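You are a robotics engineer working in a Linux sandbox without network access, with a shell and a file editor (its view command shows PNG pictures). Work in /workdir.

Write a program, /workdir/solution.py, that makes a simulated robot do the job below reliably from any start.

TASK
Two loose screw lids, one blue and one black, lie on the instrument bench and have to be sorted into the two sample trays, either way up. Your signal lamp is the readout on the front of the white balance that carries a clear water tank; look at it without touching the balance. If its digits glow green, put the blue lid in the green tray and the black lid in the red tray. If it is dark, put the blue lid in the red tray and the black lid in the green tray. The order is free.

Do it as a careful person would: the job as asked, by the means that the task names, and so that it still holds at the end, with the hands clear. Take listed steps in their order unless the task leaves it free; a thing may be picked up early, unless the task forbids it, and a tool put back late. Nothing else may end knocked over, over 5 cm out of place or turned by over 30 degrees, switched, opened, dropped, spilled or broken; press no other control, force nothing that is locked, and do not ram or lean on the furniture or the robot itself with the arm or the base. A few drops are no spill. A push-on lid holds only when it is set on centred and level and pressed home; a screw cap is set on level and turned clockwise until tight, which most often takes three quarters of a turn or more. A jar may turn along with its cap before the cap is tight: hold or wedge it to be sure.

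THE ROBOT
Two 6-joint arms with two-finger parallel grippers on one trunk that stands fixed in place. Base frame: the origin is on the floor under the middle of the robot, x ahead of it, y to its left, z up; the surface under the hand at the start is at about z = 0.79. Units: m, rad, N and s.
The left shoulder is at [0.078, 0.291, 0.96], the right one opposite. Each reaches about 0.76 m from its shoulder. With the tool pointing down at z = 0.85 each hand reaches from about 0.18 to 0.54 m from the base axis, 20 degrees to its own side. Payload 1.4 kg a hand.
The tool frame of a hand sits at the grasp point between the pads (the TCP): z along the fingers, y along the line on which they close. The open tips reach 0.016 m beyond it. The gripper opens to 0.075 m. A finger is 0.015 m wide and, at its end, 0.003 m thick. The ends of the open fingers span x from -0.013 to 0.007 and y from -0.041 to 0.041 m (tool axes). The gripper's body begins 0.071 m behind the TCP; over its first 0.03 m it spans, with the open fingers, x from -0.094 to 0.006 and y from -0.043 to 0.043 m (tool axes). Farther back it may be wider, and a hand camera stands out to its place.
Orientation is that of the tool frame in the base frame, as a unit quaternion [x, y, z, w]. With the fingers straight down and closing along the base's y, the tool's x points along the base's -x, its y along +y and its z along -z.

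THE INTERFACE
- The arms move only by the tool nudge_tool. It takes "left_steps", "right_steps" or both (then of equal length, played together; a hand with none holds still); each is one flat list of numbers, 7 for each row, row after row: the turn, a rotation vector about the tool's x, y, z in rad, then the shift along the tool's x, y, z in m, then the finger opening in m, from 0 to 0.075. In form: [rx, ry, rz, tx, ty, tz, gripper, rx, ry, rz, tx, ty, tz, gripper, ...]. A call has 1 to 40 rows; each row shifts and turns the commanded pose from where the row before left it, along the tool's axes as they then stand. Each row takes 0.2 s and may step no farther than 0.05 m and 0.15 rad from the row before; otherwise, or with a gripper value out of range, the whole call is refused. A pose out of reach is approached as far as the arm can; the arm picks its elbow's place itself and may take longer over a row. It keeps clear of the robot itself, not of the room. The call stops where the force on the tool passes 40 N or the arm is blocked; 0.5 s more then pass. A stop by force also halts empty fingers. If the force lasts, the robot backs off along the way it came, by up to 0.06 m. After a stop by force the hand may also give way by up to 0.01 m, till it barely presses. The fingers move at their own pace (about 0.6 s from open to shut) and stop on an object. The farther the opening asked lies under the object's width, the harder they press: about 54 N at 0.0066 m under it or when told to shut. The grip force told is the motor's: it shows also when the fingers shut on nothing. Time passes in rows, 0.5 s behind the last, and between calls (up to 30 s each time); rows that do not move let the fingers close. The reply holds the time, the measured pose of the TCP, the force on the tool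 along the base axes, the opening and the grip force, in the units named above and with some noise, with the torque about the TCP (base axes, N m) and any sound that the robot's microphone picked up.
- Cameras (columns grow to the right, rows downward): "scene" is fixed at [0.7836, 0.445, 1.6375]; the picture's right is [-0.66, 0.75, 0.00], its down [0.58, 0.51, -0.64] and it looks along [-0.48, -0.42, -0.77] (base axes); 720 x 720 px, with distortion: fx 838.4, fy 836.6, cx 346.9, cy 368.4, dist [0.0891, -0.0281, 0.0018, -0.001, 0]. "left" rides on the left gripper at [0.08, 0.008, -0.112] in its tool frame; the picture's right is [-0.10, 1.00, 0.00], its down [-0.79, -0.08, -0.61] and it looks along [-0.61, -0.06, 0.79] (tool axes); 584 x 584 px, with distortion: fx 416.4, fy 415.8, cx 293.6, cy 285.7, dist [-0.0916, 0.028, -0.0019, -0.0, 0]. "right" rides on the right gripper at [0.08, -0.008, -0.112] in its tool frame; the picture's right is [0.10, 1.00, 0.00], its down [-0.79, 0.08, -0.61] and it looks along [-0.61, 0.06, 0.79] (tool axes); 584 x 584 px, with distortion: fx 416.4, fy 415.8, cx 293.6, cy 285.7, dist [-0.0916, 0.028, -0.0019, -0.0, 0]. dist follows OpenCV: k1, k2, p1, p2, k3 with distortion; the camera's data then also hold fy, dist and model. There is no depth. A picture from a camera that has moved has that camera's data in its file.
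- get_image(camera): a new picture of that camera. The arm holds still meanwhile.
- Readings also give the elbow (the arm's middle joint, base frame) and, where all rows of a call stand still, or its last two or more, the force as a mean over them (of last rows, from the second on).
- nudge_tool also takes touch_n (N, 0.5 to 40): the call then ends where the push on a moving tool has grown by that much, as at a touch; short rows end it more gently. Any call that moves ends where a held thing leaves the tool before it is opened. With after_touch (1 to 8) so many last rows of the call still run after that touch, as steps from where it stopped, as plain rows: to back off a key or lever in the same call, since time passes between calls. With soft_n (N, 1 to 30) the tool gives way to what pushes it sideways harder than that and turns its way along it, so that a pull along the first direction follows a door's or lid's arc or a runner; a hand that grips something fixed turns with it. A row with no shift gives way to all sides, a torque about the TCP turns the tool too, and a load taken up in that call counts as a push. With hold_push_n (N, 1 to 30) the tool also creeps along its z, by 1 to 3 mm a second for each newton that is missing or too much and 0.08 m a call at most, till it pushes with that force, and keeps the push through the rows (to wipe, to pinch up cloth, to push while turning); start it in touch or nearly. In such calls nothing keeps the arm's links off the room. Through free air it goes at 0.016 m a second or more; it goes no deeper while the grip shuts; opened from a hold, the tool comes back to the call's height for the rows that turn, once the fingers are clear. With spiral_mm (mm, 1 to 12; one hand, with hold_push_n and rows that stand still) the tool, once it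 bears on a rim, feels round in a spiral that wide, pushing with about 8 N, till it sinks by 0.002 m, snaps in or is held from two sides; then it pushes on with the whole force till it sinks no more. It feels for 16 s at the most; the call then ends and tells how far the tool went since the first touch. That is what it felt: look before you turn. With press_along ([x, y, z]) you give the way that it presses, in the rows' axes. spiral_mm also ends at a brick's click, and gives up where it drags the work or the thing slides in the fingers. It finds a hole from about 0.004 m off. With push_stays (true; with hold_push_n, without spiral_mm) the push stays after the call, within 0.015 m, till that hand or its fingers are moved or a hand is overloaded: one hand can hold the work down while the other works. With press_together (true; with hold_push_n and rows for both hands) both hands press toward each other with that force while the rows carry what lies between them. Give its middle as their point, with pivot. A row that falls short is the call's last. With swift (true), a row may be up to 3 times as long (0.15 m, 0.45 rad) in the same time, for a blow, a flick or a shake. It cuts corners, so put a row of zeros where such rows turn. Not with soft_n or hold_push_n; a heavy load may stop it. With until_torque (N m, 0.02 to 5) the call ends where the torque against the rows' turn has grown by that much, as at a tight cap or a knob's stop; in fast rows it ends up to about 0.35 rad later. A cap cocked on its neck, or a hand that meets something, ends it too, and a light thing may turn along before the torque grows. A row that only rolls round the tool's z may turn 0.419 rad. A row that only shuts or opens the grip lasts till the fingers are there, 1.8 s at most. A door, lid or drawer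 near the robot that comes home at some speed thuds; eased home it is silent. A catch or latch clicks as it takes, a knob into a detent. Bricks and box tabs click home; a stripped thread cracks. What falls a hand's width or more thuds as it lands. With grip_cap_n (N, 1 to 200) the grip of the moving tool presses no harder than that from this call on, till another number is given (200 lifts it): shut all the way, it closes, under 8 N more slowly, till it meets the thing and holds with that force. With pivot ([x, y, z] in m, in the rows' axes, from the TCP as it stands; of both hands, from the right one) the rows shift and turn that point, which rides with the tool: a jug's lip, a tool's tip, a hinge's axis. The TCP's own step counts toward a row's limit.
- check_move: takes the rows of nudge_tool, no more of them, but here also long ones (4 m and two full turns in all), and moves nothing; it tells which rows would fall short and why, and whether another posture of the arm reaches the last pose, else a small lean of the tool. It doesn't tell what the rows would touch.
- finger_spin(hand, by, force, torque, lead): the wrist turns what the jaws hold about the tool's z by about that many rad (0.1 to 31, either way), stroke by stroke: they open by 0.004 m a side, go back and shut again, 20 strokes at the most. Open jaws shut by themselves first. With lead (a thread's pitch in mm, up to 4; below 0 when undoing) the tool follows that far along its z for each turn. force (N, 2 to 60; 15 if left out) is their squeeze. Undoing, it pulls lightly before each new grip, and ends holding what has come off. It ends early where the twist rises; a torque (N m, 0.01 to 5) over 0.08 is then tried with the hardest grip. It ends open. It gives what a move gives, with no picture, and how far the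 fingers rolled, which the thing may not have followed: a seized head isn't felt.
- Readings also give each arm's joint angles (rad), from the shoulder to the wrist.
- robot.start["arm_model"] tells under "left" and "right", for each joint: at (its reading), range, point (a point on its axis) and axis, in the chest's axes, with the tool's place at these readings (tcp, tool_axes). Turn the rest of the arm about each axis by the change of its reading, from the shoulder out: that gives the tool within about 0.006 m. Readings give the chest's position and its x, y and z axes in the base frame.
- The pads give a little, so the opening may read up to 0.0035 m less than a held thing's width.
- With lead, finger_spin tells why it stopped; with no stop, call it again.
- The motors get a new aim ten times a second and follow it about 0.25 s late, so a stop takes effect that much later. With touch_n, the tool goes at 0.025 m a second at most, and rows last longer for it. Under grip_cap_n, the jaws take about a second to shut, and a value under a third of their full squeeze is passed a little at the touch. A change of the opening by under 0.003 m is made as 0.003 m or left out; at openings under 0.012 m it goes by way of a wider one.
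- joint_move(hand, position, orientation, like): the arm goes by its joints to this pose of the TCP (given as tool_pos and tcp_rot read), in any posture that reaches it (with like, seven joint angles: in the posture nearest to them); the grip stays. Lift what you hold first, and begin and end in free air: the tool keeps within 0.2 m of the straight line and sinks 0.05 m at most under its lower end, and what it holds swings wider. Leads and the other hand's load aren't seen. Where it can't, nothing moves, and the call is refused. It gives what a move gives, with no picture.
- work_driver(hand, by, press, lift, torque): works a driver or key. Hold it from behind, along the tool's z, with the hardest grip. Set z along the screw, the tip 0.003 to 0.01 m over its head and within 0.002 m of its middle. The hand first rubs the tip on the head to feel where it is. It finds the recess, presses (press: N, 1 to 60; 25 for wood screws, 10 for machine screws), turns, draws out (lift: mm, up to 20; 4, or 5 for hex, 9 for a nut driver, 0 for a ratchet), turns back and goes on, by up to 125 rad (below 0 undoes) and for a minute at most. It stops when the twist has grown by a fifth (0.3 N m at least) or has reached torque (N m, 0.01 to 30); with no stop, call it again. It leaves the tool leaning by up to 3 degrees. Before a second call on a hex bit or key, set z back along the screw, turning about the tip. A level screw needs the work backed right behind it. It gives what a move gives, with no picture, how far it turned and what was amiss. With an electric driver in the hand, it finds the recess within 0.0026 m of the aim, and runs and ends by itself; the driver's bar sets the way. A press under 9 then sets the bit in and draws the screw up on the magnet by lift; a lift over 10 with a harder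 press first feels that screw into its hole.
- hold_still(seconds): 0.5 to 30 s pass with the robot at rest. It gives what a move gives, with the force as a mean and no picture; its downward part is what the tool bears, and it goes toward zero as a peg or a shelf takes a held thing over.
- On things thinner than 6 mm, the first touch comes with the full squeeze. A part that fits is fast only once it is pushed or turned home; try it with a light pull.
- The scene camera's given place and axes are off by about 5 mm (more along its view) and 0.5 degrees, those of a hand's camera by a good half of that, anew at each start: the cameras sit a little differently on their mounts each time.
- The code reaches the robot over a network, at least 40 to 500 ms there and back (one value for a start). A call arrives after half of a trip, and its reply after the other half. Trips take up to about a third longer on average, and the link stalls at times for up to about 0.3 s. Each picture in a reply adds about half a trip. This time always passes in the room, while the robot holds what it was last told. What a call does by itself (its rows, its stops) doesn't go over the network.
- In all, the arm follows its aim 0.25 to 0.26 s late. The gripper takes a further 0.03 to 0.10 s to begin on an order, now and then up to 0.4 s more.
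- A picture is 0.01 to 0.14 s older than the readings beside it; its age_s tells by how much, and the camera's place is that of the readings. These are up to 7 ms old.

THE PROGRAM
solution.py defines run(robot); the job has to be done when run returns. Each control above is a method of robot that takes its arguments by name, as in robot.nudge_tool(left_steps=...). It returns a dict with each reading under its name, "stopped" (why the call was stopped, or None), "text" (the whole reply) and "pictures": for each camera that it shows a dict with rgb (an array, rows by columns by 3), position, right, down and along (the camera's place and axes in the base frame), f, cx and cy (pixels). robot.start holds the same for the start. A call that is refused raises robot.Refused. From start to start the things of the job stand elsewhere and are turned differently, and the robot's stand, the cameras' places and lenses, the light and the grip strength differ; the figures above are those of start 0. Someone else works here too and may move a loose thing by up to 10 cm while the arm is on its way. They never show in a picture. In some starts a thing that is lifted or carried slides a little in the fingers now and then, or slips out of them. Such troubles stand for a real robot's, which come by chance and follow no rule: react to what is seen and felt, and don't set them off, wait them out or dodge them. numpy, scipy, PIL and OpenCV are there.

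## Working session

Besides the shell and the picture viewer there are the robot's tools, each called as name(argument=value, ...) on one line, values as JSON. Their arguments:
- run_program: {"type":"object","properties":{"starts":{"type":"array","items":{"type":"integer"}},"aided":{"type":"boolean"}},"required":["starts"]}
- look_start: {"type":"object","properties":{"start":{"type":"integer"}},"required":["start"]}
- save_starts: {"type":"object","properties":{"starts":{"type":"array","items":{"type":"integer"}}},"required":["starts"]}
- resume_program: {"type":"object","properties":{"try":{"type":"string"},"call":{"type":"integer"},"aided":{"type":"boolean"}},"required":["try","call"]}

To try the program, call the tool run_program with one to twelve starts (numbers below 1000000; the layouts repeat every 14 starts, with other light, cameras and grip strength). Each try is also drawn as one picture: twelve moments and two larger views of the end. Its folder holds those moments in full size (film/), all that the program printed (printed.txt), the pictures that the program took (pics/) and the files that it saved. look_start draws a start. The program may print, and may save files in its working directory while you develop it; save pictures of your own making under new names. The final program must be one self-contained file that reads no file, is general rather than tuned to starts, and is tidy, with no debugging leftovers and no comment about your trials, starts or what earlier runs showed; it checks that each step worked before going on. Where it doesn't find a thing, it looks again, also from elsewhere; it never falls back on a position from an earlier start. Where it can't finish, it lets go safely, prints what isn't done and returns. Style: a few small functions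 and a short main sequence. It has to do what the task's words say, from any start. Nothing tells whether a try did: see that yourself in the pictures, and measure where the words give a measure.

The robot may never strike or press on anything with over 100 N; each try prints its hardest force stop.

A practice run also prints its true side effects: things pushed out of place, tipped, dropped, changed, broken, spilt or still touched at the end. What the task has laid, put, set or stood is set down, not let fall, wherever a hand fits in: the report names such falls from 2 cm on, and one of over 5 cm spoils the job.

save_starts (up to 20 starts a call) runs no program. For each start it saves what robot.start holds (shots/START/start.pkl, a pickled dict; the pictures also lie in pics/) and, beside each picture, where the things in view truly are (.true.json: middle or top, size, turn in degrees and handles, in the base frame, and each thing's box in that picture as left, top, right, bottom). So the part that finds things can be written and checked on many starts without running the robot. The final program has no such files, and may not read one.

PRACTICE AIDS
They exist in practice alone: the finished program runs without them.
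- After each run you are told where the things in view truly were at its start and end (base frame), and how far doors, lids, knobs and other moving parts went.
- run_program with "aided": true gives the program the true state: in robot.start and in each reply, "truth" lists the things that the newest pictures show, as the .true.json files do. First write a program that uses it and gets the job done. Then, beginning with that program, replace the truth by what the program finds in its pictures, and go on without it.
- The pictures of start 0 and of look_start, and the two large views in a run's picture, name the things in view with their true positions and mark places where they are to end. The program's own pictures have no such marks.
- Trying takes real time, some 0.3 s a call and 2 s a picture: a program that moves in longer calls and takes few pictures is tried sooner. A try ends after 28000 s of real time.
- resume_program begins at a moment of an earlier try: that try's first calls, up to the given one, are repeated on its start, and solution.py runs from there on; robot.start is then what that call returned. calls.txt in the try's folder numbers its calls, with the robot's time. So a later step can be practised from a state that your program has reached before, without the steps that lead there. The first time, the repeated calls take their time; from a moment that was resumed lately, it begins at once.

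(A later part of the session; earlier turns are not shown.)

```bash
cd /workdir && cat dev/main.py
```

```text
"""Sort the blue and the black lid into the sample trays, as the balance's readout tells.

Things are found by fitting their outlines to the pictures. A place is an array
(x, y, z of the foot, yaw) in the base frame. Leans and yaws of a hand are in degrees.
"""
from collections import namedtuple
from functools import partial

import cv2
import numpy as np
from scipy.spatial.transform import Rotation

# An upright block with rounded corners, and the room that a hand should leave round it.
Shape = namedtuple("Shape", "half corner height margin")
# A pose of a hand over the bench.
Plan = namedtuple("Plan", "cost spot yaw lean")

BENCH_Z = 0.79
READOUT_Z = 0.838
TRAY_FLOOR, TRAY_WALL = 0.004, 0.003
LIDS = ("blue lid", "black lid")
TRAYS = ("green tray", "red tray")
SHAPES = {
    "blue lid": Shape((0.023, 0.023), 0.023, 0.026, 0.02),
    "black lid": Shape((0.021, 0.021), 0.021, 0.016, 0.02),
    "green tray": Shape((0.085, 0.065), 0.012, 0.035, 0.027),
    "red tray": Shape((0.085, 0.065), 0.012, 0.035, 0.027),
    "bottle": Shape((0.042, 0.042), 0.042, 0.168, 0.06),
    "balance": Shape((0.145, 0.105), 0.005, 0.055, 0.055),
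    "tank": Shape((0.105, 0.085), 0.005, 0.206, 0.06),
    "arm mount": Shape((0.178, 0.43), 0.005, 0.103, 0.02),
}
FROM_READOUT = {"balance": 0.112 - 0.04j, "tank": 0.155 - 0.04j}  # behind it + i * to its left
LEAST_SCORE = {"blue lid": 0.3, "black lid": 0.55, "green tray": 0.3, "red tray": 0.3, "bottle": 0.5}
CAMERAS = {"scene": 0.01, "right": 0.07, "left": 0.07}  # how far each may be turned from its reading

ARM_BASE = {"left": np.array([0.06, 0.3]), "right": np.array([0.06, -0.3])}
INWARD = {"left": -1, "right": 1}
SHOULDER_OUT, SHOULDER_Z, WRIST_REACH = 0.02, 0.96, 0.508
WRIST = np.array([-0.044, 0.0, -0.24])  # in the tool frame
PAD = np.array([-0.003, 0.0, 0.008])    # in the tool frame: where a lid is held
OPEN, SHUT, GRIP_N = 0.075, 0.0, 25
HOVER = 0.07
TOUCH = 100  # the crowding of a pose that touches a thing which it has no business with
MIDDLE = np.array([0.38, 0, BENCH_Z, 0])  # of the part of the bench that both hands reach
ATTEMPTS = 12


class Setback(Exception):
    """A step did not work out."""


def apart(a, b):
    return np.hypot(a[0] - b[0], a[1] - b[1])


def grid(*axes):
    return np.stack(np.meshgrid(*axes), -1).reshape(-1, len(axes))


def ramp(values, low, high):
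    return np.clip((values - low) / (high - low), 0, 1)


# ---------------------------------------------------------------- seeing

class View:
    """An undistorted picture, with a map for each thing of how much the pixels look like it."""

    def __init__(self, reply, camera):
        picture = reply["pictures"][camera]
        lens = np.array([[picture["f"], 0, picture["cx"]],
                         [0, picture.get("fy", picture["f"]), picture["cy"]], [0, 0, 1]])
        distortion = np.array(picture.get("dist", np.zeros(5)), float)
        rgb = cv2.undistort(np.asarray(picture["rgb"], np.uint8), lens, distortion)
        self.camera, self.eye = camera, np.array(picture["position"])
        self.matrix = lens @ np.array([picture["right"], picture["down"], picture["along"]])
        self.log_rgb = np.log(cv2.GaussianBlur(rgb.astype(np.float32), (0, 0), 0.7) + 8)
        r, g, b = cv2.split(self.log_rgb)
        self.likeness = {
            "blue lid": ramp(b - np.maximum(r, g), 0.2, 0.5),
            "black lid": -(self.log_rgb.max(2) + 1.5 * abs(r - g + 0.15)) / 0.3,
            "colour": ramp(np.ptp(self.log_rgb, axis=2), 0.15, 0.3),
            "green tray": ramp(g - np.maximum(r, b), 0.1, 0.3),
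            "red tray": ramp(r - np.maximum(g, b), 0.35, 0.65),
            "bottle": 2 * np.maximum(self.log_rgb.min(2) - 4.2, 0),
            "stripe": ramp(np.minimum(g, b + 0.15) - r, 0.15, 0.3) * ramp(g, 4.2, 4.5),
        }

    def sample(self, name, flat, z):
        """The likeness at points given as x + iy and z; NaN outside the picture."""
        points = np.dstack(np.broadcast_arrays(flat.real, flat.imag, z))
        seen = (points - self.eye) @ self.matrix.T
        pixels = np.clip(seen[..., :2] / np.maximum(seen[..., 2:], 1e-3), -9, 9999)
        return cv2.remap(self.likeness[name], pixels.astype(np.float32), None,
                         cv2.INTER_LINEAR, borderValue=np.nan)

    def on_level(self, pixels, z):
        """Where the rays through these pixels meet the level z."""
        rays = np.c_[pixels, np.ones(len(pixels))] @ np.linalg.inv(self.matrix).T
        return self.eye[:2] + rays[:, :2] * (z - self.eye[2]) / np.minimum(rays[:, 2:], -1e-6)


def silhouette(view, name, places):
    """For each place: points on the thing's outline (x + iy), their normals and their z."""
    shape = SHAPES[name]
    angles = (np.arange(32) + 0.5) * np.pi / 16
    rays = np.c_[np.cos(angles), np.sin(angles)]
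    border = rays / abs(rays / shape.half).max(1, keepdims=True) @ [1, 1j]
    inner = np.array(shape.half) - shape.corner
    core = np.clip(border.real, -inner[0], inner[0]) + 1j * np.clip(border.imag, -inner[1], inner[1])
    x, y, z, yaw = places.T[..., None]
    normals = (border - core) / abs(border - core) * np.exp(1j * yaw)
    edge = x + 1j * y + core * np.exp(1j * yaw) + shape.corner * normals
    sight = edge - complex(*view.eye[:2])
    away = (normals * sight.conj()).real / abs(sight)
    if name == "bottle":  # only its foot and its straight sides
        return edge, normals * (away < 0.5), z + 0.11 * ramp(away, -0.5, 0.5)
    return edge, normals, z + shape.height * (away > 0)


def outline_scores(view, name, places, gap):
    """For each place, the share of the thing's outline that the picture bears out."""
    scores = []
    for part in np.array_split(places, len(places) // 8000 + 1):
        edge, normals, z = silhouette(view, name, part)
        inside, outside = (view.sample(name, edge + d * normals, z) for d in (-gap, gap))
        contrast = np.clip(inside - outside, -1, 1)
        if name in TRAYS + ("bottle",):  # their colour must not go on beyond the outline
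            contrast -= ramp(outside, 0.5, 1.5) * abs(normals)
        contrast = np.nan_to_num(contrast)
        score = contrast.sum(1) / abs(normals).sum(1).clip(1)
        if name == "black lid":  # unlike a shadow, it has no colour and stands out all round
            weaker_half = np.sort(contrast.reshape(-1, 8, 4).mean(2))[:, :4].mean(1)
            colour = np.nan_to_num(view.sample("colour", edge - 0.008 * normals, z)).mean(1)
            score = (score + weaker_half) / 2 * (1 - colour)
        scores.append(score)
    return np.concatenate(scores)


def sightings(view, name, middle=(0.5, 0.0), span=(0.32, 0.46), heights=(0.0,)):
    """The best few separate (score, place) of a thing in a patch of the bench."""
    step, yaws = (0.012, np.arange(18) * np.pi / 18) if name in TRAYS else (0.004, [0])
    xs, ys = (np.arange(m - s, m + s, step) for m, s in zip(middle, span))
    places = grid(xs, ys, BENCH_Z + np.array(heights), yaws)
    scores = outline_scores(view, name, places, SHAPES[name].half[1] * 0.15)
    found = []
    while len(found) < 4 and scores.max() > LEAST_SCORE[name]:
        found.append((scores.max(), places[scores.argmax()]))
        scores[apart(places.T, found[-1][1]) < 2.5 * SHAPES[name].half[0]] = 0
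    return found


def refine(view, name, place, free_height):
    """Fit a place closely. From near by, the thing's size in the picture gives its height too."""
    for step in np.array([0.002, 0.0015, 0.001, 0.0006]) * (2 if name in TRAYS else 1):
        steps = np.arange(-3, 4) * step
        shifts = grid(steps, steps, steps if free_height else [0], steps * 10 if name in TRAYS else [0])
        ray = place[:3] - view.eye
        shifts[:, :2] += shifts[:, 2:3] * ray[:2] / ray[2]
        places = place + shifts
        places = places[abs(places[:, 2] - BENCH_Z - 0.005) < 0.025]
        scores = outline_scores(view, name, places, 2.2 * step)
        place = places[scores > scores.max() - 0.01].mean(0)
    return place


def support(name, group):
    """How well sightings (view, score, place) of one place bear a thing out; 1 is enough."""
    doubtful = "scene" if name == "black lid" else None  # from afar, much else looks like it
    return sum((score / LEAST_SCORE[name]) ** 2 * (0.38 if view.camera == doubtful else 1)
               for view, score, _ in group)


def find(views, name, possible):
    """The place on which the views agree best, as the truest that shows it well has it; or None."""
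    seen = [(view, score, place) for view in views for score, place in sightings(view, name)
            if possible(place)]
    groups = [[s for s in seen if apart(s[2], place) < 0.06] for _, _, place in seen]
    group = max(groups, key=partial(support, name), default=[])
    if support(name, group) < 1:
        return None
    good = [s for s in group if s[1] > 0.6 * max(score for _, score, _ in group)]
    view, _, place = min(good, key=lambda s: CAMERAS[s[0].camera] * np.linalg.norm(s[2][:3] - s[0].eye))
    return refine(view, name, place, free_height=False)


def glows(view, contour):
    """True for bright digits on green, False for a dark window; None if it is not on white."""
    window = cv2.drawContours(np.zeros(view.log_rgb.shape[:2], np.uint8), [contour], 0, 1, cv2.FILLED)
    depth, outside = (cv2.distanceTransform(mask, cv2.DIST_L2, 3) for mask in (window, 1 - window))
    panel = view.log_rgb[(outside > 1) & (outside < 4)]
    white = np.percentile(panel.min(1), 30)
    if np.percentile(np.ptp(panel, axis=1), 70) > 0.35 or white < 4.5:
        return None
    r, g, b = view.log_rgb[depth > 0.35 * depth.max()].T
    digits, green = np.mean(g > white - 0.3), np.mean(g - np.maximum(r, b) > 0.25)
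    if digits > 0.08 and green > 0.15:
        return True
    return False if digits < 0.02 else None


def find_readout(view):
    """The window beside the teal stripe on the white balance: (whether it glows, place) or None."""
    white = cv2.dilate(view.log_rgb.min(2), np.ones((31, 31)))
    dark = (view.log_rgb.max(2) < white - 0.6).astype(np.uint8)
    for contour in cv2.findContours(dark, cv2.RETR_LIST, cv2.CHAIN_APPROX_NONE)[0]:
        flat = view.on_level(contour[:, 0], READOUT_Z).astype(np.float32)
        middle, sides, angle = cv2.minAreaRect(flat)
        if not (0.07 < max(sides) < 0.125 and 0.013 < min(sides) < 0.055
                and cv2.contourArea(flat) > 0.65 * sides[0] * sides[1]):
            continue
        across = np.radians(angle + 90 * (sides[0] > sides[1]))
        beside = np.linspace(0.6, 1.4, 9)[:, None] * min(sides) + 1j * np.linspace(-0.03, 0.03, 13)
        for yaw in (across, across + np.pi):
            stripe = view.sample("stripe", complex(*middle) + beside * np.exp(1j * yaw), READOUT_Z)
            glowing = glows(view, contour) if np.nan_to_num(stripe).max(0).mean() > 0.5 else None
            if glowing is not None:
                return glowing, np.array([*middle, BENCH_Z, yaw])
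    return None


# ---------------------------------------------------------------- planning

def beyond_edge(name, place, points):
    """How far points lie outside a thing's footprint; negative within it."""
    shape = SHAPES[name]
    local = (points[..., 0] - place[0] + 1j * (points[..., 1] - place[1])) * np.exp(-1j * place[3])
    return box_distance(abs(local.real) - shape.half[0] + shape.corner,
                        abs(local.imag) - shape.half[1] + shape.corner) - shape.corner


def box_distance(a, b):
    """The signed distance to a box, from the signed distances to its faces along two axes."""
    return np.hypot(np.maximum(a, 0), np.maximum(b, 0)) + np.minimum(np.maximum(a, b), 0)


def crowding(obstacles, centres, radii):
    """For each set of balls, how deep it comes into the obstacles' margins; 1 is a touch."""
    total = 0
    for name, place in obstacles.items():
        aside = beyond_edge(name, place, centres)
        if name in TRAYS:
            aside = np.maximum(aside, -aside - TRAY_WALL)
        gap = (box_distance(aside, centres[..., 2] - BENCH_Z - SHAPES[name].height) - radii).min(-1)
        total = total + np.maximum(1 - gap / SHAPES[name].margin, 0) ** 2
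        if name not in TRAYS + LIDS:
            total = total + TOUCH * (gap < 0)
    return total


def hand_balls(opening, lid=None):
    """Centres (tool frame) and radii of balls that fill the hand, its camera and a held lid."""
    balls = [(0.08, 0, -0.112, 0.02), (0.04, 0, -0.125, 0.01), (-0.044, 0, -0.13, 0.035),
             (-0.044, 0, -0.18, 0.035), (-0.105, 0, -0.167, 0.045), (*WRIST, 0.05)]
    for side in (-1, 1):
        balls += [(x, side * 0.025, -0.09, 0.025) for x in (-0.015, -0.07)]
        for z, back, radius in ((0.014, -0.011, 0.002), (0.0, -0.013, 0.003), (-0.015, -0.016, 0.005),
                                (-0.03, -0.025, 0.008), (-0.045, -0.04, 0.01), (-0.06, -0.075, 0.013)):
            balls += [(x, side * (opening / 2 + radius), z, radius) for x in (0.007 - radius, back)]
    if lid:
        balls.append((*PAD, SHAPES[lid].corner))
    return np.array(balls)[:, :3], np.array(balls)[:, 3]


def hand_pose(hand, spot, yaw, lean, height=0.0):
    """TCP and rotation that put the pads over a spot (or many), the tips at a height above it.

    The fingers close level. They lean from straight down, away from the arm's base turned by yaw.
    """
    way = spot[..., :2] - ARM_BASE[hand]
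    heading, lean = np.arctan2(way[..., 1], way[..., 0]) + np.radians(yaw), np.radians(lean)
    rotation = Rotation.from_euler("ZY", np.stack([heading, np.pi - lean], -1))
    position = spot[..., :3] - rotation.apply(PAD)
    position[..., 2] += 0.008 * np.cos(lean) + 0.01 * np.sin(lean) + height
    return position, rotation


def arm_stretch(hand, position, rotation):
    """The distance from the shoulder to the wrist."""
    wrist = position + rotation.apply(WRIST)
    return np.hypot(apart(wrist.T, ARM_BASE[hand]) - SHOULDER_OUT, wrist[..., 2] - SHOULDER_Z)


def within_reach(hand, position, rotation):
    """The pose, with the fingers leant outward by as much as the arm needs to reach it with ease."""
    way = position[:2] - ARM_BASE[hand]
    axis = np.array([way[1], -way[0], 0]) / np.linalg.norm(way)
    for angle in np.radians(np.arange(21)):
        leant = Rotation.from_rotvec(angle * axis) * rotation
        if arm_stretch(hand, position, leant) < WRIST_REACH - 0.008:
            break
    return position, leant


def best_plan(hand, spots, balls, obstacles, usual_lean):
    """The easiest pose with room over one of the spots. Its cost is inf if there is none."""
    options = grid(np.arange(len(spots)), np.arange(-90, 91, 15), np.arange(0, 51, 5))
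    spot, yaw, lean = spots[options[:, 0]], options[:, 1], options[:, 2]
    position, rotation = hand_pose(hand, spot, yaw, lean)
    stretch = arm_stretch(hand, position, rotation)
    centres = position[:, None] + balls[0] @ rotation.as_matrix().transpose(0, 2, 1)
    cost = (10 * crowding(obstacles, centres, balls[1]) + 5 * apart(spot.T, spots.mean(0))
< truncated lines 305-367 >
...""Go straight to a pose."""
        here, turned = self.pose(hand)
        shift, turn = position - here, (turned.inv() * rotation).as_rotvec()
        count = int(min(40, 1 + max(np.linalg.norm(shift) / step, np.linalg.norm(turn) / 0.12)))
        axes = (turned * Rotation.from_rotvec(turn * k / count) for k in range(count))
        self.send(hand, [[*turn / count, *a.inv().apply(shift / count), opening] for a in axes])
        if self.readings["stopped"]:
            self.send(hand, [[0] * 6 + [opening]] * 3)
            raise Setback(f"the {hand} arm was stopped on its way")

    def settle(self, hand, position, rotation, opening, within=0.005):
        """Go to a pose in free air, and make up for what the soft joints leave short."""
        position, rotation = within_reach(hand, position, rotation)
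        for _ in range(3):
            here, turned = self.pose(hand)
            if np.linalg.norm(position - here) < within and (turned.inv() * rotation).magnitude() < 0.04:
                break
            self.move(hand, position, rotation, opening)

    def travel(self, hand, position, rotation, opening):
        """Go to a pose by the lowest and straightest way that is clear of what has been seen."""
        here, turned = self.pose(hand)
        turn = (turned.inv() * rotation).as_rotvec()
        turns = turned * Rotation.from_rotvec(np.linspace(0, 1, 17)[:, None] * turn)
        centres, radii = hand_balls(max(opening, self.width(hand)), self.held[hand])
        centres = centres @ turns.as_matrix().transpose(0, 2, 1)
        obstacles = self.obstacles(self.held[hand])
        at_ends = crowding(obstacles, np.array([here + centres[0], position + centres[-1]]), radii).max()
        ways = []
        for bend, level in grid([0, 0.5, 1], [0, 0.09, 0.11, 0.15, 0.2]):
            line = way_between(here, position, BENCH_Z + level, bend)
            tight = crowding(obstacles, line[:, None] + centres, radii).max()
            ways.append((max(tight - at_ends, 0) + 1.5 * level + 0.06 * bend, bend, line))
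        cost, bend, line = min(ways, key=lambda way: way[0])
        if cost > TOUCH / 2:
            raise Setback(f"the {hand} hand has no clear way")
        self.settle(hand, line[0], turned, opening, within=0.008)
        if bend:
            self.settle(hand, line[8], turns[8], opening, within=0.02)
        self.settle(hand, line[-1], rotation, opening, within=0.02)
        self.settle(hand, position, rotation, opening)

    def lower(self, hand, position, rotation, opening):
        """Sink in short steps till the soft arm rests on something; gives its height over the pose."""
        self.move(hand, position + [0, 0, 0.012], rotation, opening, step=0.008)
        stalls = 0
        for _ in range(8):
            before = self.pose(hand)[0][2]
            self.move(hand, np.array([*position[:2], before - 0.006]), rotation, opening, step=0.004)
            now = self.pose(hand)[0][2]
            stalls = stalls + 1 if now > before - 0.002 else 0
            if stalls >= (1 if now < position[2] + 0.003 else 2) or now < position[2] - 0.018:
                break
        return now - position[2]

    def rise(self, hand, opening):
        """Go up, clear of the trays' rims."""
        position, rotation = self.pose(hand)
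        if position[2] < BENCH_Z + HOVER:
            position[2] = BENCH_Z + HOVER + 0.025
            self.move(hand, *within_reach(hand, position, rotation), opening, step=0.015)

    def park(self, hand, yaw=35, lean=25):
        """Hold a hand high on its own side, its camera looking over the bench."""
        spot = np.array([*ARM_BASE[hand] + [0.23, 0], BENCH_Z])
        self.travel(hand, *hand_pose(hand, spot, INWARD[hand] * yaw, lean, 0.21), SHUT)

    def make_way_for(self, hand):
        self.park("left" if hand == "right" else "right")

    def look_at(self, place, hands=tuple(ARM_BASE)):
        """A view from a little above and before a place, by the hand that gets there most easily."""
        options = []
        for hand in hands:
            way = place[:2] - ARM_BASE[hand]
            back = max(0.07, np.linalg.norm(way) - 0.5)
            spot = np.array([*place[:2] - back * way / np.linalg.norm(way), BENCH_Z + 0.04])
            plan = best_plan(hand, spot[None], hand_balls(OPEN), self.obstacles(self.held[hand]), 25)
            options.append((plan.cost + 5 * apart(spot, self.pose(hand)[0]), hand, plan))
        _, hand, plan = min(options)
        self.make_way_for(hand)
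        self.hover(hand, plan, SHUT if self.held[hand] else OPEN)
        return self.view(hand)

    def look_round(self):
        """Views of the bench from ever other poses of the hands, and at last into the trays."""
        for yaw, lean in ((35, 25), (60, 30), (5, 30), (35, 5), (-25, 15)):
            for hand in ARM_BASE:
                self.park(hand, yaw, lean)
            yield [self.view(camera) for camera in CAMERAS]
        for tray in TRAYS:
            if tray in self.places:
                yield [self.look_at(self.places[tray])]

    def possible(self, name, place):
        """Not within another thing, and not where a close look has missed the thing."""
        others, room = (("balance",) + TRAYS, 0.03) if name == "bottle" else (("balance",), 0)
        return (all(beyond_edge(other, self.places[other], place) > room for other in others
                    if other in self.places)
                and all(apart(place, there) > 0.03 for what, there in self.missed if what == name))

    def note(self, views):
        """Find the loose things in the views and keep their places; gives the names found."""
        found = set()
        for name in LEAST_SCORE:
            place = None if name in self.held.values() else find(views, name, partial(self.possible, name))
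            if place is not None:
                self.places[name] = place
                found.add(name)
        return found

    def locate(self, *names):
        """Look till these things are found, noting the others on the way."""
        missing = set(names)
        for views in self.look_round():
            missing -= self.note(views)
            if not missing:
                return
        self.missed.clear()
        raise Setback("could not find the " + " and the ".join(sorted(missing)))

    def look_closely(self, view, name, near):
        """Find a thing anew in a view from near by; gives how far it is from `near`, or inf."""
        seen = [s for s in sightings(view, name, near[:2], (0.13, 0.13), (-0.012, 0, 0.012))
                if beyond_edge("balance", self.places["balance"], s[1]) > 0]
        if not seen:
            return np.inf
        _, place = max(seen, key=lambda s: s[0] - 3 * apart(s[1], near))
        self.places[name] = refine(view, name, place, free_height=True)
        return apart(self.places[name], near)

    def lies_in(self, lid, tray):
        return beyond_edge(tray, self.places[tray], self.places[lid]) < 0

    def plan_grasp(self, hand, lid, lean):
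        spots = self.places[lid][None, :3]
        return best_plan(hand, spots, hand_balls(OPEN), self.obstacles(lid), min(lean, 35))

    def plan_release(self, hand, lid, tray, lean=15):
        """Into the tray or, if that is None, onto free bench that both hands reach."""
        if tray:
            spots = spots_round(self.places[tray], (0.05, 0.03), self.places[tray][2] + TRAY_FLOOR)
        else:
            spots = spots_round(MIDDLE, (0.05, 0.12), self.places[lid][2])
            for name in TRAYS:
                spots = spots[beyond_edge(name, self.places[name], spots) > 0]
        balls = hand_balls(2 * SHAPES[lid].corner + 0.014, lid)
        return best_plan(hand, spots, balls, self.obstacles(lid), lean)

    def hover(self, hand, plan, opening):
        """Go above a planned pose."""
        if np.isinf(plan.cost):
            raise Setback(f"the {hand} hand has no room or reach for the next step")
        self.travel(hand, *hand_pose(hand, plan.spot, plan.yaw, plan.lean, HOVER), opening)


# ---------------------------------------------------------------- the job

def read_lamp(worker):
    """Whether the readout glows, by a clear vote of the views. Notes where the balance stands."""
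    votes = []
    for views in worker.look_round():
        votes += filter(None, map(find_readout, views))
        lead = sum(1 if glowing else -1 for glowing, _ in votes)
        if abs(lead) >= 2:
            break
    if lead == 0:
        raise Setback("could not read the balance's readout")
    readout = next(place for glowing, place in votes if glowing == (lead > 0))
    for name, offset in FROM_READOUT.items():
        offset *= np.exp(1j * readout[3])
        worker.places[name] = readout + [offset.real, offset.imag, 0, 0]
    return lead > 0


def choose_hand(worker, lid, tray):
    """The hand with the most room at both ends of the way, its goal and its lean there.

    If no hand reaches both the lid and the tray, the goal is None: the middle of the bench.
    """
    for goal in (tray, None):
        options = []
        for hand in ARM_BASE:
            release = worker.plan_release(hand, lid, goal)
            options.append((release.cost + worker.plan_grasp(hand, lid, release.lean).cost, hand, release.lean))
        cost, hand, lean = min(options)
        if np.isfinite(cost):
            return hand, goal, lean
    worker.missed.append((lid, worker.places[lid]))
    raise Setback(f"no hand can get at the {lid}")


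def follow(worker, hand, lid):
    """Look at the lid from the hand; tells whether it lies about where it was expected."""
    moved = worker.look_closely(worker.view(hand), lid, worker.places[lid])
    if np.isinf(moved):
        worker.missed.append((lid, worker.places[lid]))
        raise Setback(f"the {lid} is not where it was seen")
    return moved < 0.02


def straddle(worker, hand, lid, plan):
    """Lower the open fingers round the lid; tells whether it is then seen between the pads."""
    for _ in range(3):
        short = worker.lower(hand, *hand_pose(hand, worker.places[lid], plan.yaw, plan.lean), OPEN)
        if short > 0.011 or not follow(worker, hand, lid):
            break
        position, rotation = worker.pose(hand)
        off = worker.places[lid][:2] - (position + rotation.apply(PAD))[:2]
        x, y, z = rotation.inv().apply([*off, 0])
        if np.hypot(x, z) < 0.007 and abs(y) < 0.011:
            return True
    return False


def pick_up(worker, hand, lid, lean):
    """Come down round the lid, looking at each stage, and lift it. Gives the hand's lean."""
    for _ in range(5):
        worker.rise(hand, OPEN)
        plan = worker.plan_grasp(hand, lid, lean)
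        worker.hover(hand, plan, OPEN)
        if not follow(worker, hand, lid):
            continue
        worker.travel(hand, *hand_pose(hand, worker.places[lid], plan.yaw, plan.lean, 0.045), OPEN)
        if follow(worker, hand, lid) and straddle(worker, hand, lid, plan):
            worker.held[hand] = lid
            worker.set_fingers(hand, SHUT)
            worker.rise(hand, SHUT)
            worker.missed.clear()
            return plan.lean
    raise Setback(f"could not get the fingers round the {lid}")


def let_go(worker, hand, spot):
    lid = worker.held[hand]
    opening = 2 * SHAPES[lid].corner + 0.014
    worker.held[hand], worker.places[lid] = None, np.array([*spot, 0])
    worker.set_fingers(hand, opening)
    worker.rise(hand, opening)


def deliver(worker, hand, tray, lean):
    """Look where the held lid is to go, lower it there and let go once it rests on the floor."""
    lid = worker.held[hand]
    for tolerance in (0.015, 0.015, 0.022, 0.03):
        goal = worker.places[tray] if tray else MIDDLE
        view = worker.look_at(goal, [hand])
        if tray and np.isinf(worker.look_closely(view, tray, goal)):
            worker.locate(tray)
            continue
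        worker.look_closely(view, next(other for other in LIDS if other != lid), goal)
        plan = worker.plan_release(hand, lid, tray, lean)
        worker.hover(hand, plan, SHUT)
        if worker.lower(hand, *hand_pose(hand, plan.spot, plan.yaw, plan.lean), SHUT) < tolerance:
            return let_go(worker, hand, plan.spot)
        worker.rise(hand, SHUT)
    raise Setback(f"could not set the {lid} down")


def inspect(worker, lid, tray):
    """Look into the tray; tells whether the lid is there."""
    goal = worker.places[tray]
    view = worker.look_at(goal)
    both_seen = all(np.isfinite(worker.look_closely(view, name, goal)) for name in (lid, tray))
    return both_seen and worker.lies_in(lid, tray)


def sort_lid(worker, lid, tray):
    """One attempt at a lid; tells whether it has been seen to lie in its tray."""
    worker.locate(lid, tray)
    if worker.lies_in(lid, tray) and inspect(worker, lid, tray):
        return True
    hand, goal, lean = choose_hand(worker, lid, tray)
    worker.make_way_for(hand)
    lean = pick_up(worker, hand, lid, lean)
    deliver(worker, hand, goal, lean)
    return goal is not None and inspect(worker, lid, tray)


def recover(worker):
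    """Lift the hands clear, and set a lid that is still held down on the bench."""
    for hand in ARM_BASE:
        try:
            worker.rise(hand, SHUT if worker.held[hand] else worker.width(hand))
            if worker.held[hand]:
                deliver(worker, hand, None, 15)
        except Setback as setback:
            print("While clearing the hands:", setback)


def sort_lids(worker, goals):
    """Work till a last look finds nothing amiss; gives the lids that are not in their trays."""
    left_over, setbacks = list(goals), 0
    for _ in range(ATTEMPTS):
        try:
            if left_over and sort_lid(worker, left_over[0], goals[left_over[0]]):
                left_over.pop(0)
            if not left_over:
                seen = worker.note(next(worker.look_round()))
                left_over = [lid for lid in goals if lid in seen and not worker.lies_in(lid, goals[lid])]
                if not left_over:
                    break
        except Setback as setback:
            print("Trying again:", setback)
            recover(worker)
            setbacks += 1
            if setbacks % 2 == 0:  # the other lid may be in the way
                left_over.reverse()
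    return left_over


def run(robot):
    worker = Worker(robot)
    try:
        lit = read_lamp(worker)
        print("The readout glows." if lit else "The readout is dark.")
        goals = dict(zip(LIDS, TRAYS if lit else TRAYS[::-1]))
        worker.note([View(robot.start, camera) for camera in CAMERAS])
        left_over = sort_lids(worker, goals)
        for lid in goals:
            print(f"Not done: the {lid} is not" if lid in left_over else f"The {lid} is", f"in the {goals[lid]}.")
        for hand in ARM_BASE:
            worker.park(hand)
    except Setback as setback:
        print("Not done:", setback)
```

```bash
cd /workdir && cat dev/hook.py && cat dev/summ.sh && ls runs | tail -20
```

```text
# ======================= development logging (not part of the final file)
import pickle as _pk
_run = run
import builtins as _b
_lines=[]
def print(*a,**k):
    t=' '.join(str(x) for x in a); _lines.append(t)
    if not t.startswith('  '): _b.print(t)
np.set_printoptions(suppress=True, precision=4, linewidth=200)
_TN={'blue lid':'cap','black lid':'lid','green tray':'tray pass','red tray':'tray hold','bottle':'cleaner bottle'}
_truth={}; _log=[]
class _Rec:
    def __init__(s, robot): s.r=robot; s.start=robot.start; s.Refused=robot.Refused; s.n=0
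    def _t(s,o):
        s.n+=1
        for t in o.get('truth',[]) or []: _truth[t['name']]=t
    def get_image(s, **k):
        o=s.r.get_image(**k); s._t(o); return o
    def nudge_tool(s, **k):
        o=s.r.nudge_tool(**k); s._t(o); h='left' if 'left_steps' in k else 'right'
        _log.append((s.n,h,{q:o[q] for q in o if q.startswith(('left_','right_','t')) and q not in('text','truth')}))
        R=Rotation.from_quat(o[h+'_tcp_rot']); z=R.apply([0,0,1])
        print(f"  #{s.n} t={o['t']} {h} rows={len(k[h+'_steps'])//7}",o[h+'_tool_pos'],'lean %.0f'%np.degrees(np.arccos(-z[2])),'w',o[h+'_width'],'g',o[h+'_grip_force'],'F',o[h+'_contact_force'],(o['stopped'] or '')[:120],[l[:150] for l in o['text'].split('\n') if 'sound' in l or 'short' in l or 'heard' in l] or '')
        return o
def _err(name,p):
    t=_truth.get(_TN.get(name))
    if not t or p is None: return ''
    c=t.get('centre',t.get('top')); z=t['foot_top_z'][0] if 'foot_top_z' in t else 0.79
    return 'err mm '+str(np.round((p[:3]-[c[0],c[1],z])*1000).astype(int))+(' tilt %s'%t['tilt'] if t.get('tilt') else '')
_lc=Worker.look_closely
def _look(self,view,name,*a,**k):
    hand=min(ARM_BASE,key=lambda h:np.linalg.norm(self.pose(h)[0]-view.eye))
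    m=_lc(self,view,name,*a,**k); p,R=self.pose(hand)
    print('  look',hand,name,None if np.isinf(m) else round(m*1000),self.places.get(name),_err(name,self.places.get(name)),'rel',np.round((self.places[name][:3]-p-R.apply(PAD))*1000) if name in self.places else ''); return m
Worker.look_closely=_look
_nt=Worker.note
def _note(self,views):
    f=_nt(self,views); print('  note','; '.join(f'{n} {np.round(self.places[n][:2],3)} {_err(n,self.places[n])}' for n in LEAST_SCORE if n in f)); return f
_lw=Worker.lower
def _lower(self,*a):
    o=_lw(self,*a); print('  lower -> %.1f mm'%(o*1000),'xy err',np.round((self.pose(a[0])[0]-a[1])[:2]*1000)); return o
Worker.lower=_lower
Worker.note=_note
_bp=best_plan
def best_plan(hand,spots,*a):
    p=_bp(hand,spots,*a); print('  plan',hand,len(spots),'cost %.2f'%p.cost,p.spot,'yaw',p.yaw,'lean',p.lean); return p
_in=inspect
def inspect(w,lid,tray):
    o=_in(w,lid,tray); print('  in tray',lid,o,'edge %.0f'%(1000*beyond_edge(tray,w.places[tray],w.places[lid])),'dz %.0f'%(1000*(w.places[lid][2]-w.places[tray][2]))); return o
_fr=find_readout
def find_readout(v):
    o=_fr(v); print('  readout',o); return o
def run(robot):
    for t in robot.start.get('truth',[]) or []: _truth[t['name']]=t
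    _log.append((0,'left',{q:robot.start[q] for q in robot.start if q.startswith(('left_','right_'))}))
    try: _run(_Rec(robot))
    finally: _pk.dump(_log,open('moves.pkl','wb')); open('log.txt','w').write('\n'.join(_lines)+'\n')
#!/bin/bash
# notable lines of runs
for d in "$@"; do echo "=== $d"; grep -E "Trying|While|Not done|look |lower ->|in tray|out of reach|stopped|sound|readout (glows|is)|Traceback|Error" $d/log.txt | sed -E 's/\[ ?[-0-9. ]+\] err/err/; s/array\(//g; s/ +/ /g; s/\["(left|right) hand out of reach.*short by/OUT OF REACH/' | cut -c1-130; done
006_start0
006_start1
006_start2
006_start5
007_start3
007_start4
007_start6
007_start7
007_start8
008_start10
008_start12
008_start13
008_start7
008_start9
009_start10
009_start15
009_start18
009_start25
009_start30
009_start35
```

```bash
cd /workdir && sed -n 300,372p dev/main.py
```

```text
    position, rotation = hand_pose(hand, spot, yaw, lean)
    stretch = arm_stretch(hand, position, rotation)
    centres = position[:, None] + balls[0] @ rotation.as_matrix().transpose(0, 2, 1)
    cost = (10 * crowding(obstacles, centres, balls[1]) + 5 * apart(spot.T, spots.mean(0))
            + (yaw / 45) ** 2 + ((lean - usual_lean) / 30) ** 2 + (np.maximum(lean - 35, 0) / 7) ** 2
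            + 0.5 * ramp(stretch, 0.47, WRIST_REACH))
    cost[(stretch > WRIST_REACH) | (stretch < 0.13) | (cost > 10 * TOUCH)] = np.inf
    best = cost.argmin()
    return Plan(cost[best], spot[best], yaw[best], lean[best])


def way_between(start, end, level, bend):
    """Points of a way no lower than a level. A bend makes its sideways part near the robot."""
    start, end = (np.array([*point[:2], max(point[2], level)]) for point in (start, end))
    near, far = (start, end) if start[0] < end[0] else (end, start)
    middle = (start + end + bend * (far - near) * [-1, 1, 0]) / 2
    return np.r_[np.linspace(start, middle, 9), np.linspace(middle, end, 9)[1:]]


def spots_round(place, half, z):
    """A rectangle of points round a place, at the level z."""
    flat = grid(*(np.arange(-h, h + 0.001, 0.01) for h in half)) @ [1, 1j] * np.exp(1j * place[3])
    return np.c_[place[0] + flat.real, place[1] + flat.imag, np.full(len(flat), z)]


# ---------------------------------------------------------------- moving and looking

class Worker:
    """The robot, with its latest readings and the places where it last saw things."""

    def __init__(self, robot):
        self.robot = robot
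        self.readings = robot.start
        self.places = {"arm mount": np.array([0, 0, BENCH_Z, 0])}
        self.held = {hand: None for hand in ARM_BASE}
        self.missed = []  # (name, place) where a close look did not find the thing

    def pose(self, hand):
        return (np.array(self.readings[hand + "_tool_pos"]),
                Rotation.from_quat(self.readings[hand + "_tcp_rot"]))

    def width(self, hand):
        return np.clip(self.readings[hand + "_width"], SHUT, OPEN)

    def view(self, camera):
        return View(self.robot.get_image(camera=camera), camera)

    def obstacles(self, but=None):
        return {name: place for name, place in self.places.items() if name != but}

    def send(self, hand, rows, **options):
        """Play rows, and check that a lid which should be held still is."""
        steps = [float(value) for row in rows for value in row]
        try:
            self.readings = self.robot.nudge_tool(**{hand + "_steps": steps}, **options)
        except self.robot.Refused as refusal:
            raise Setback(f"a move was refused: {refusal}") from refusal
        lid = self.held[hand]
        if lid and self.width(hand) < 0.008:
            self.held[hand] = None
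            raise Setback(f"the {lid} is not between the fingers")

    def set_fingers(self, hand, opening):
        self.send(hand, [[0] * 6 + [opening]] * 3, grip_cap_n=GRIP_N)

    def move(self, hand, position, rotation, opening, step=0.03):
        """Go straight to a pose."""
        here, turned = self.pose(hand)
        shift, turn = position - here, (turned.inv() * rotation).as_rotvec()
        count = int(min(40, 1 + max(np.linalg.norm(shift) / step, np.linalg.norm(turn) / 0.12)))
        axes = (turned * Rotation.from_rotvec(turn * k / count) for k in range(count))
        self.send(hand, [[*turn / count, *a.inv().apply(shift / count), opening] for a in axes])
        if self.readings["stopped"]:
```

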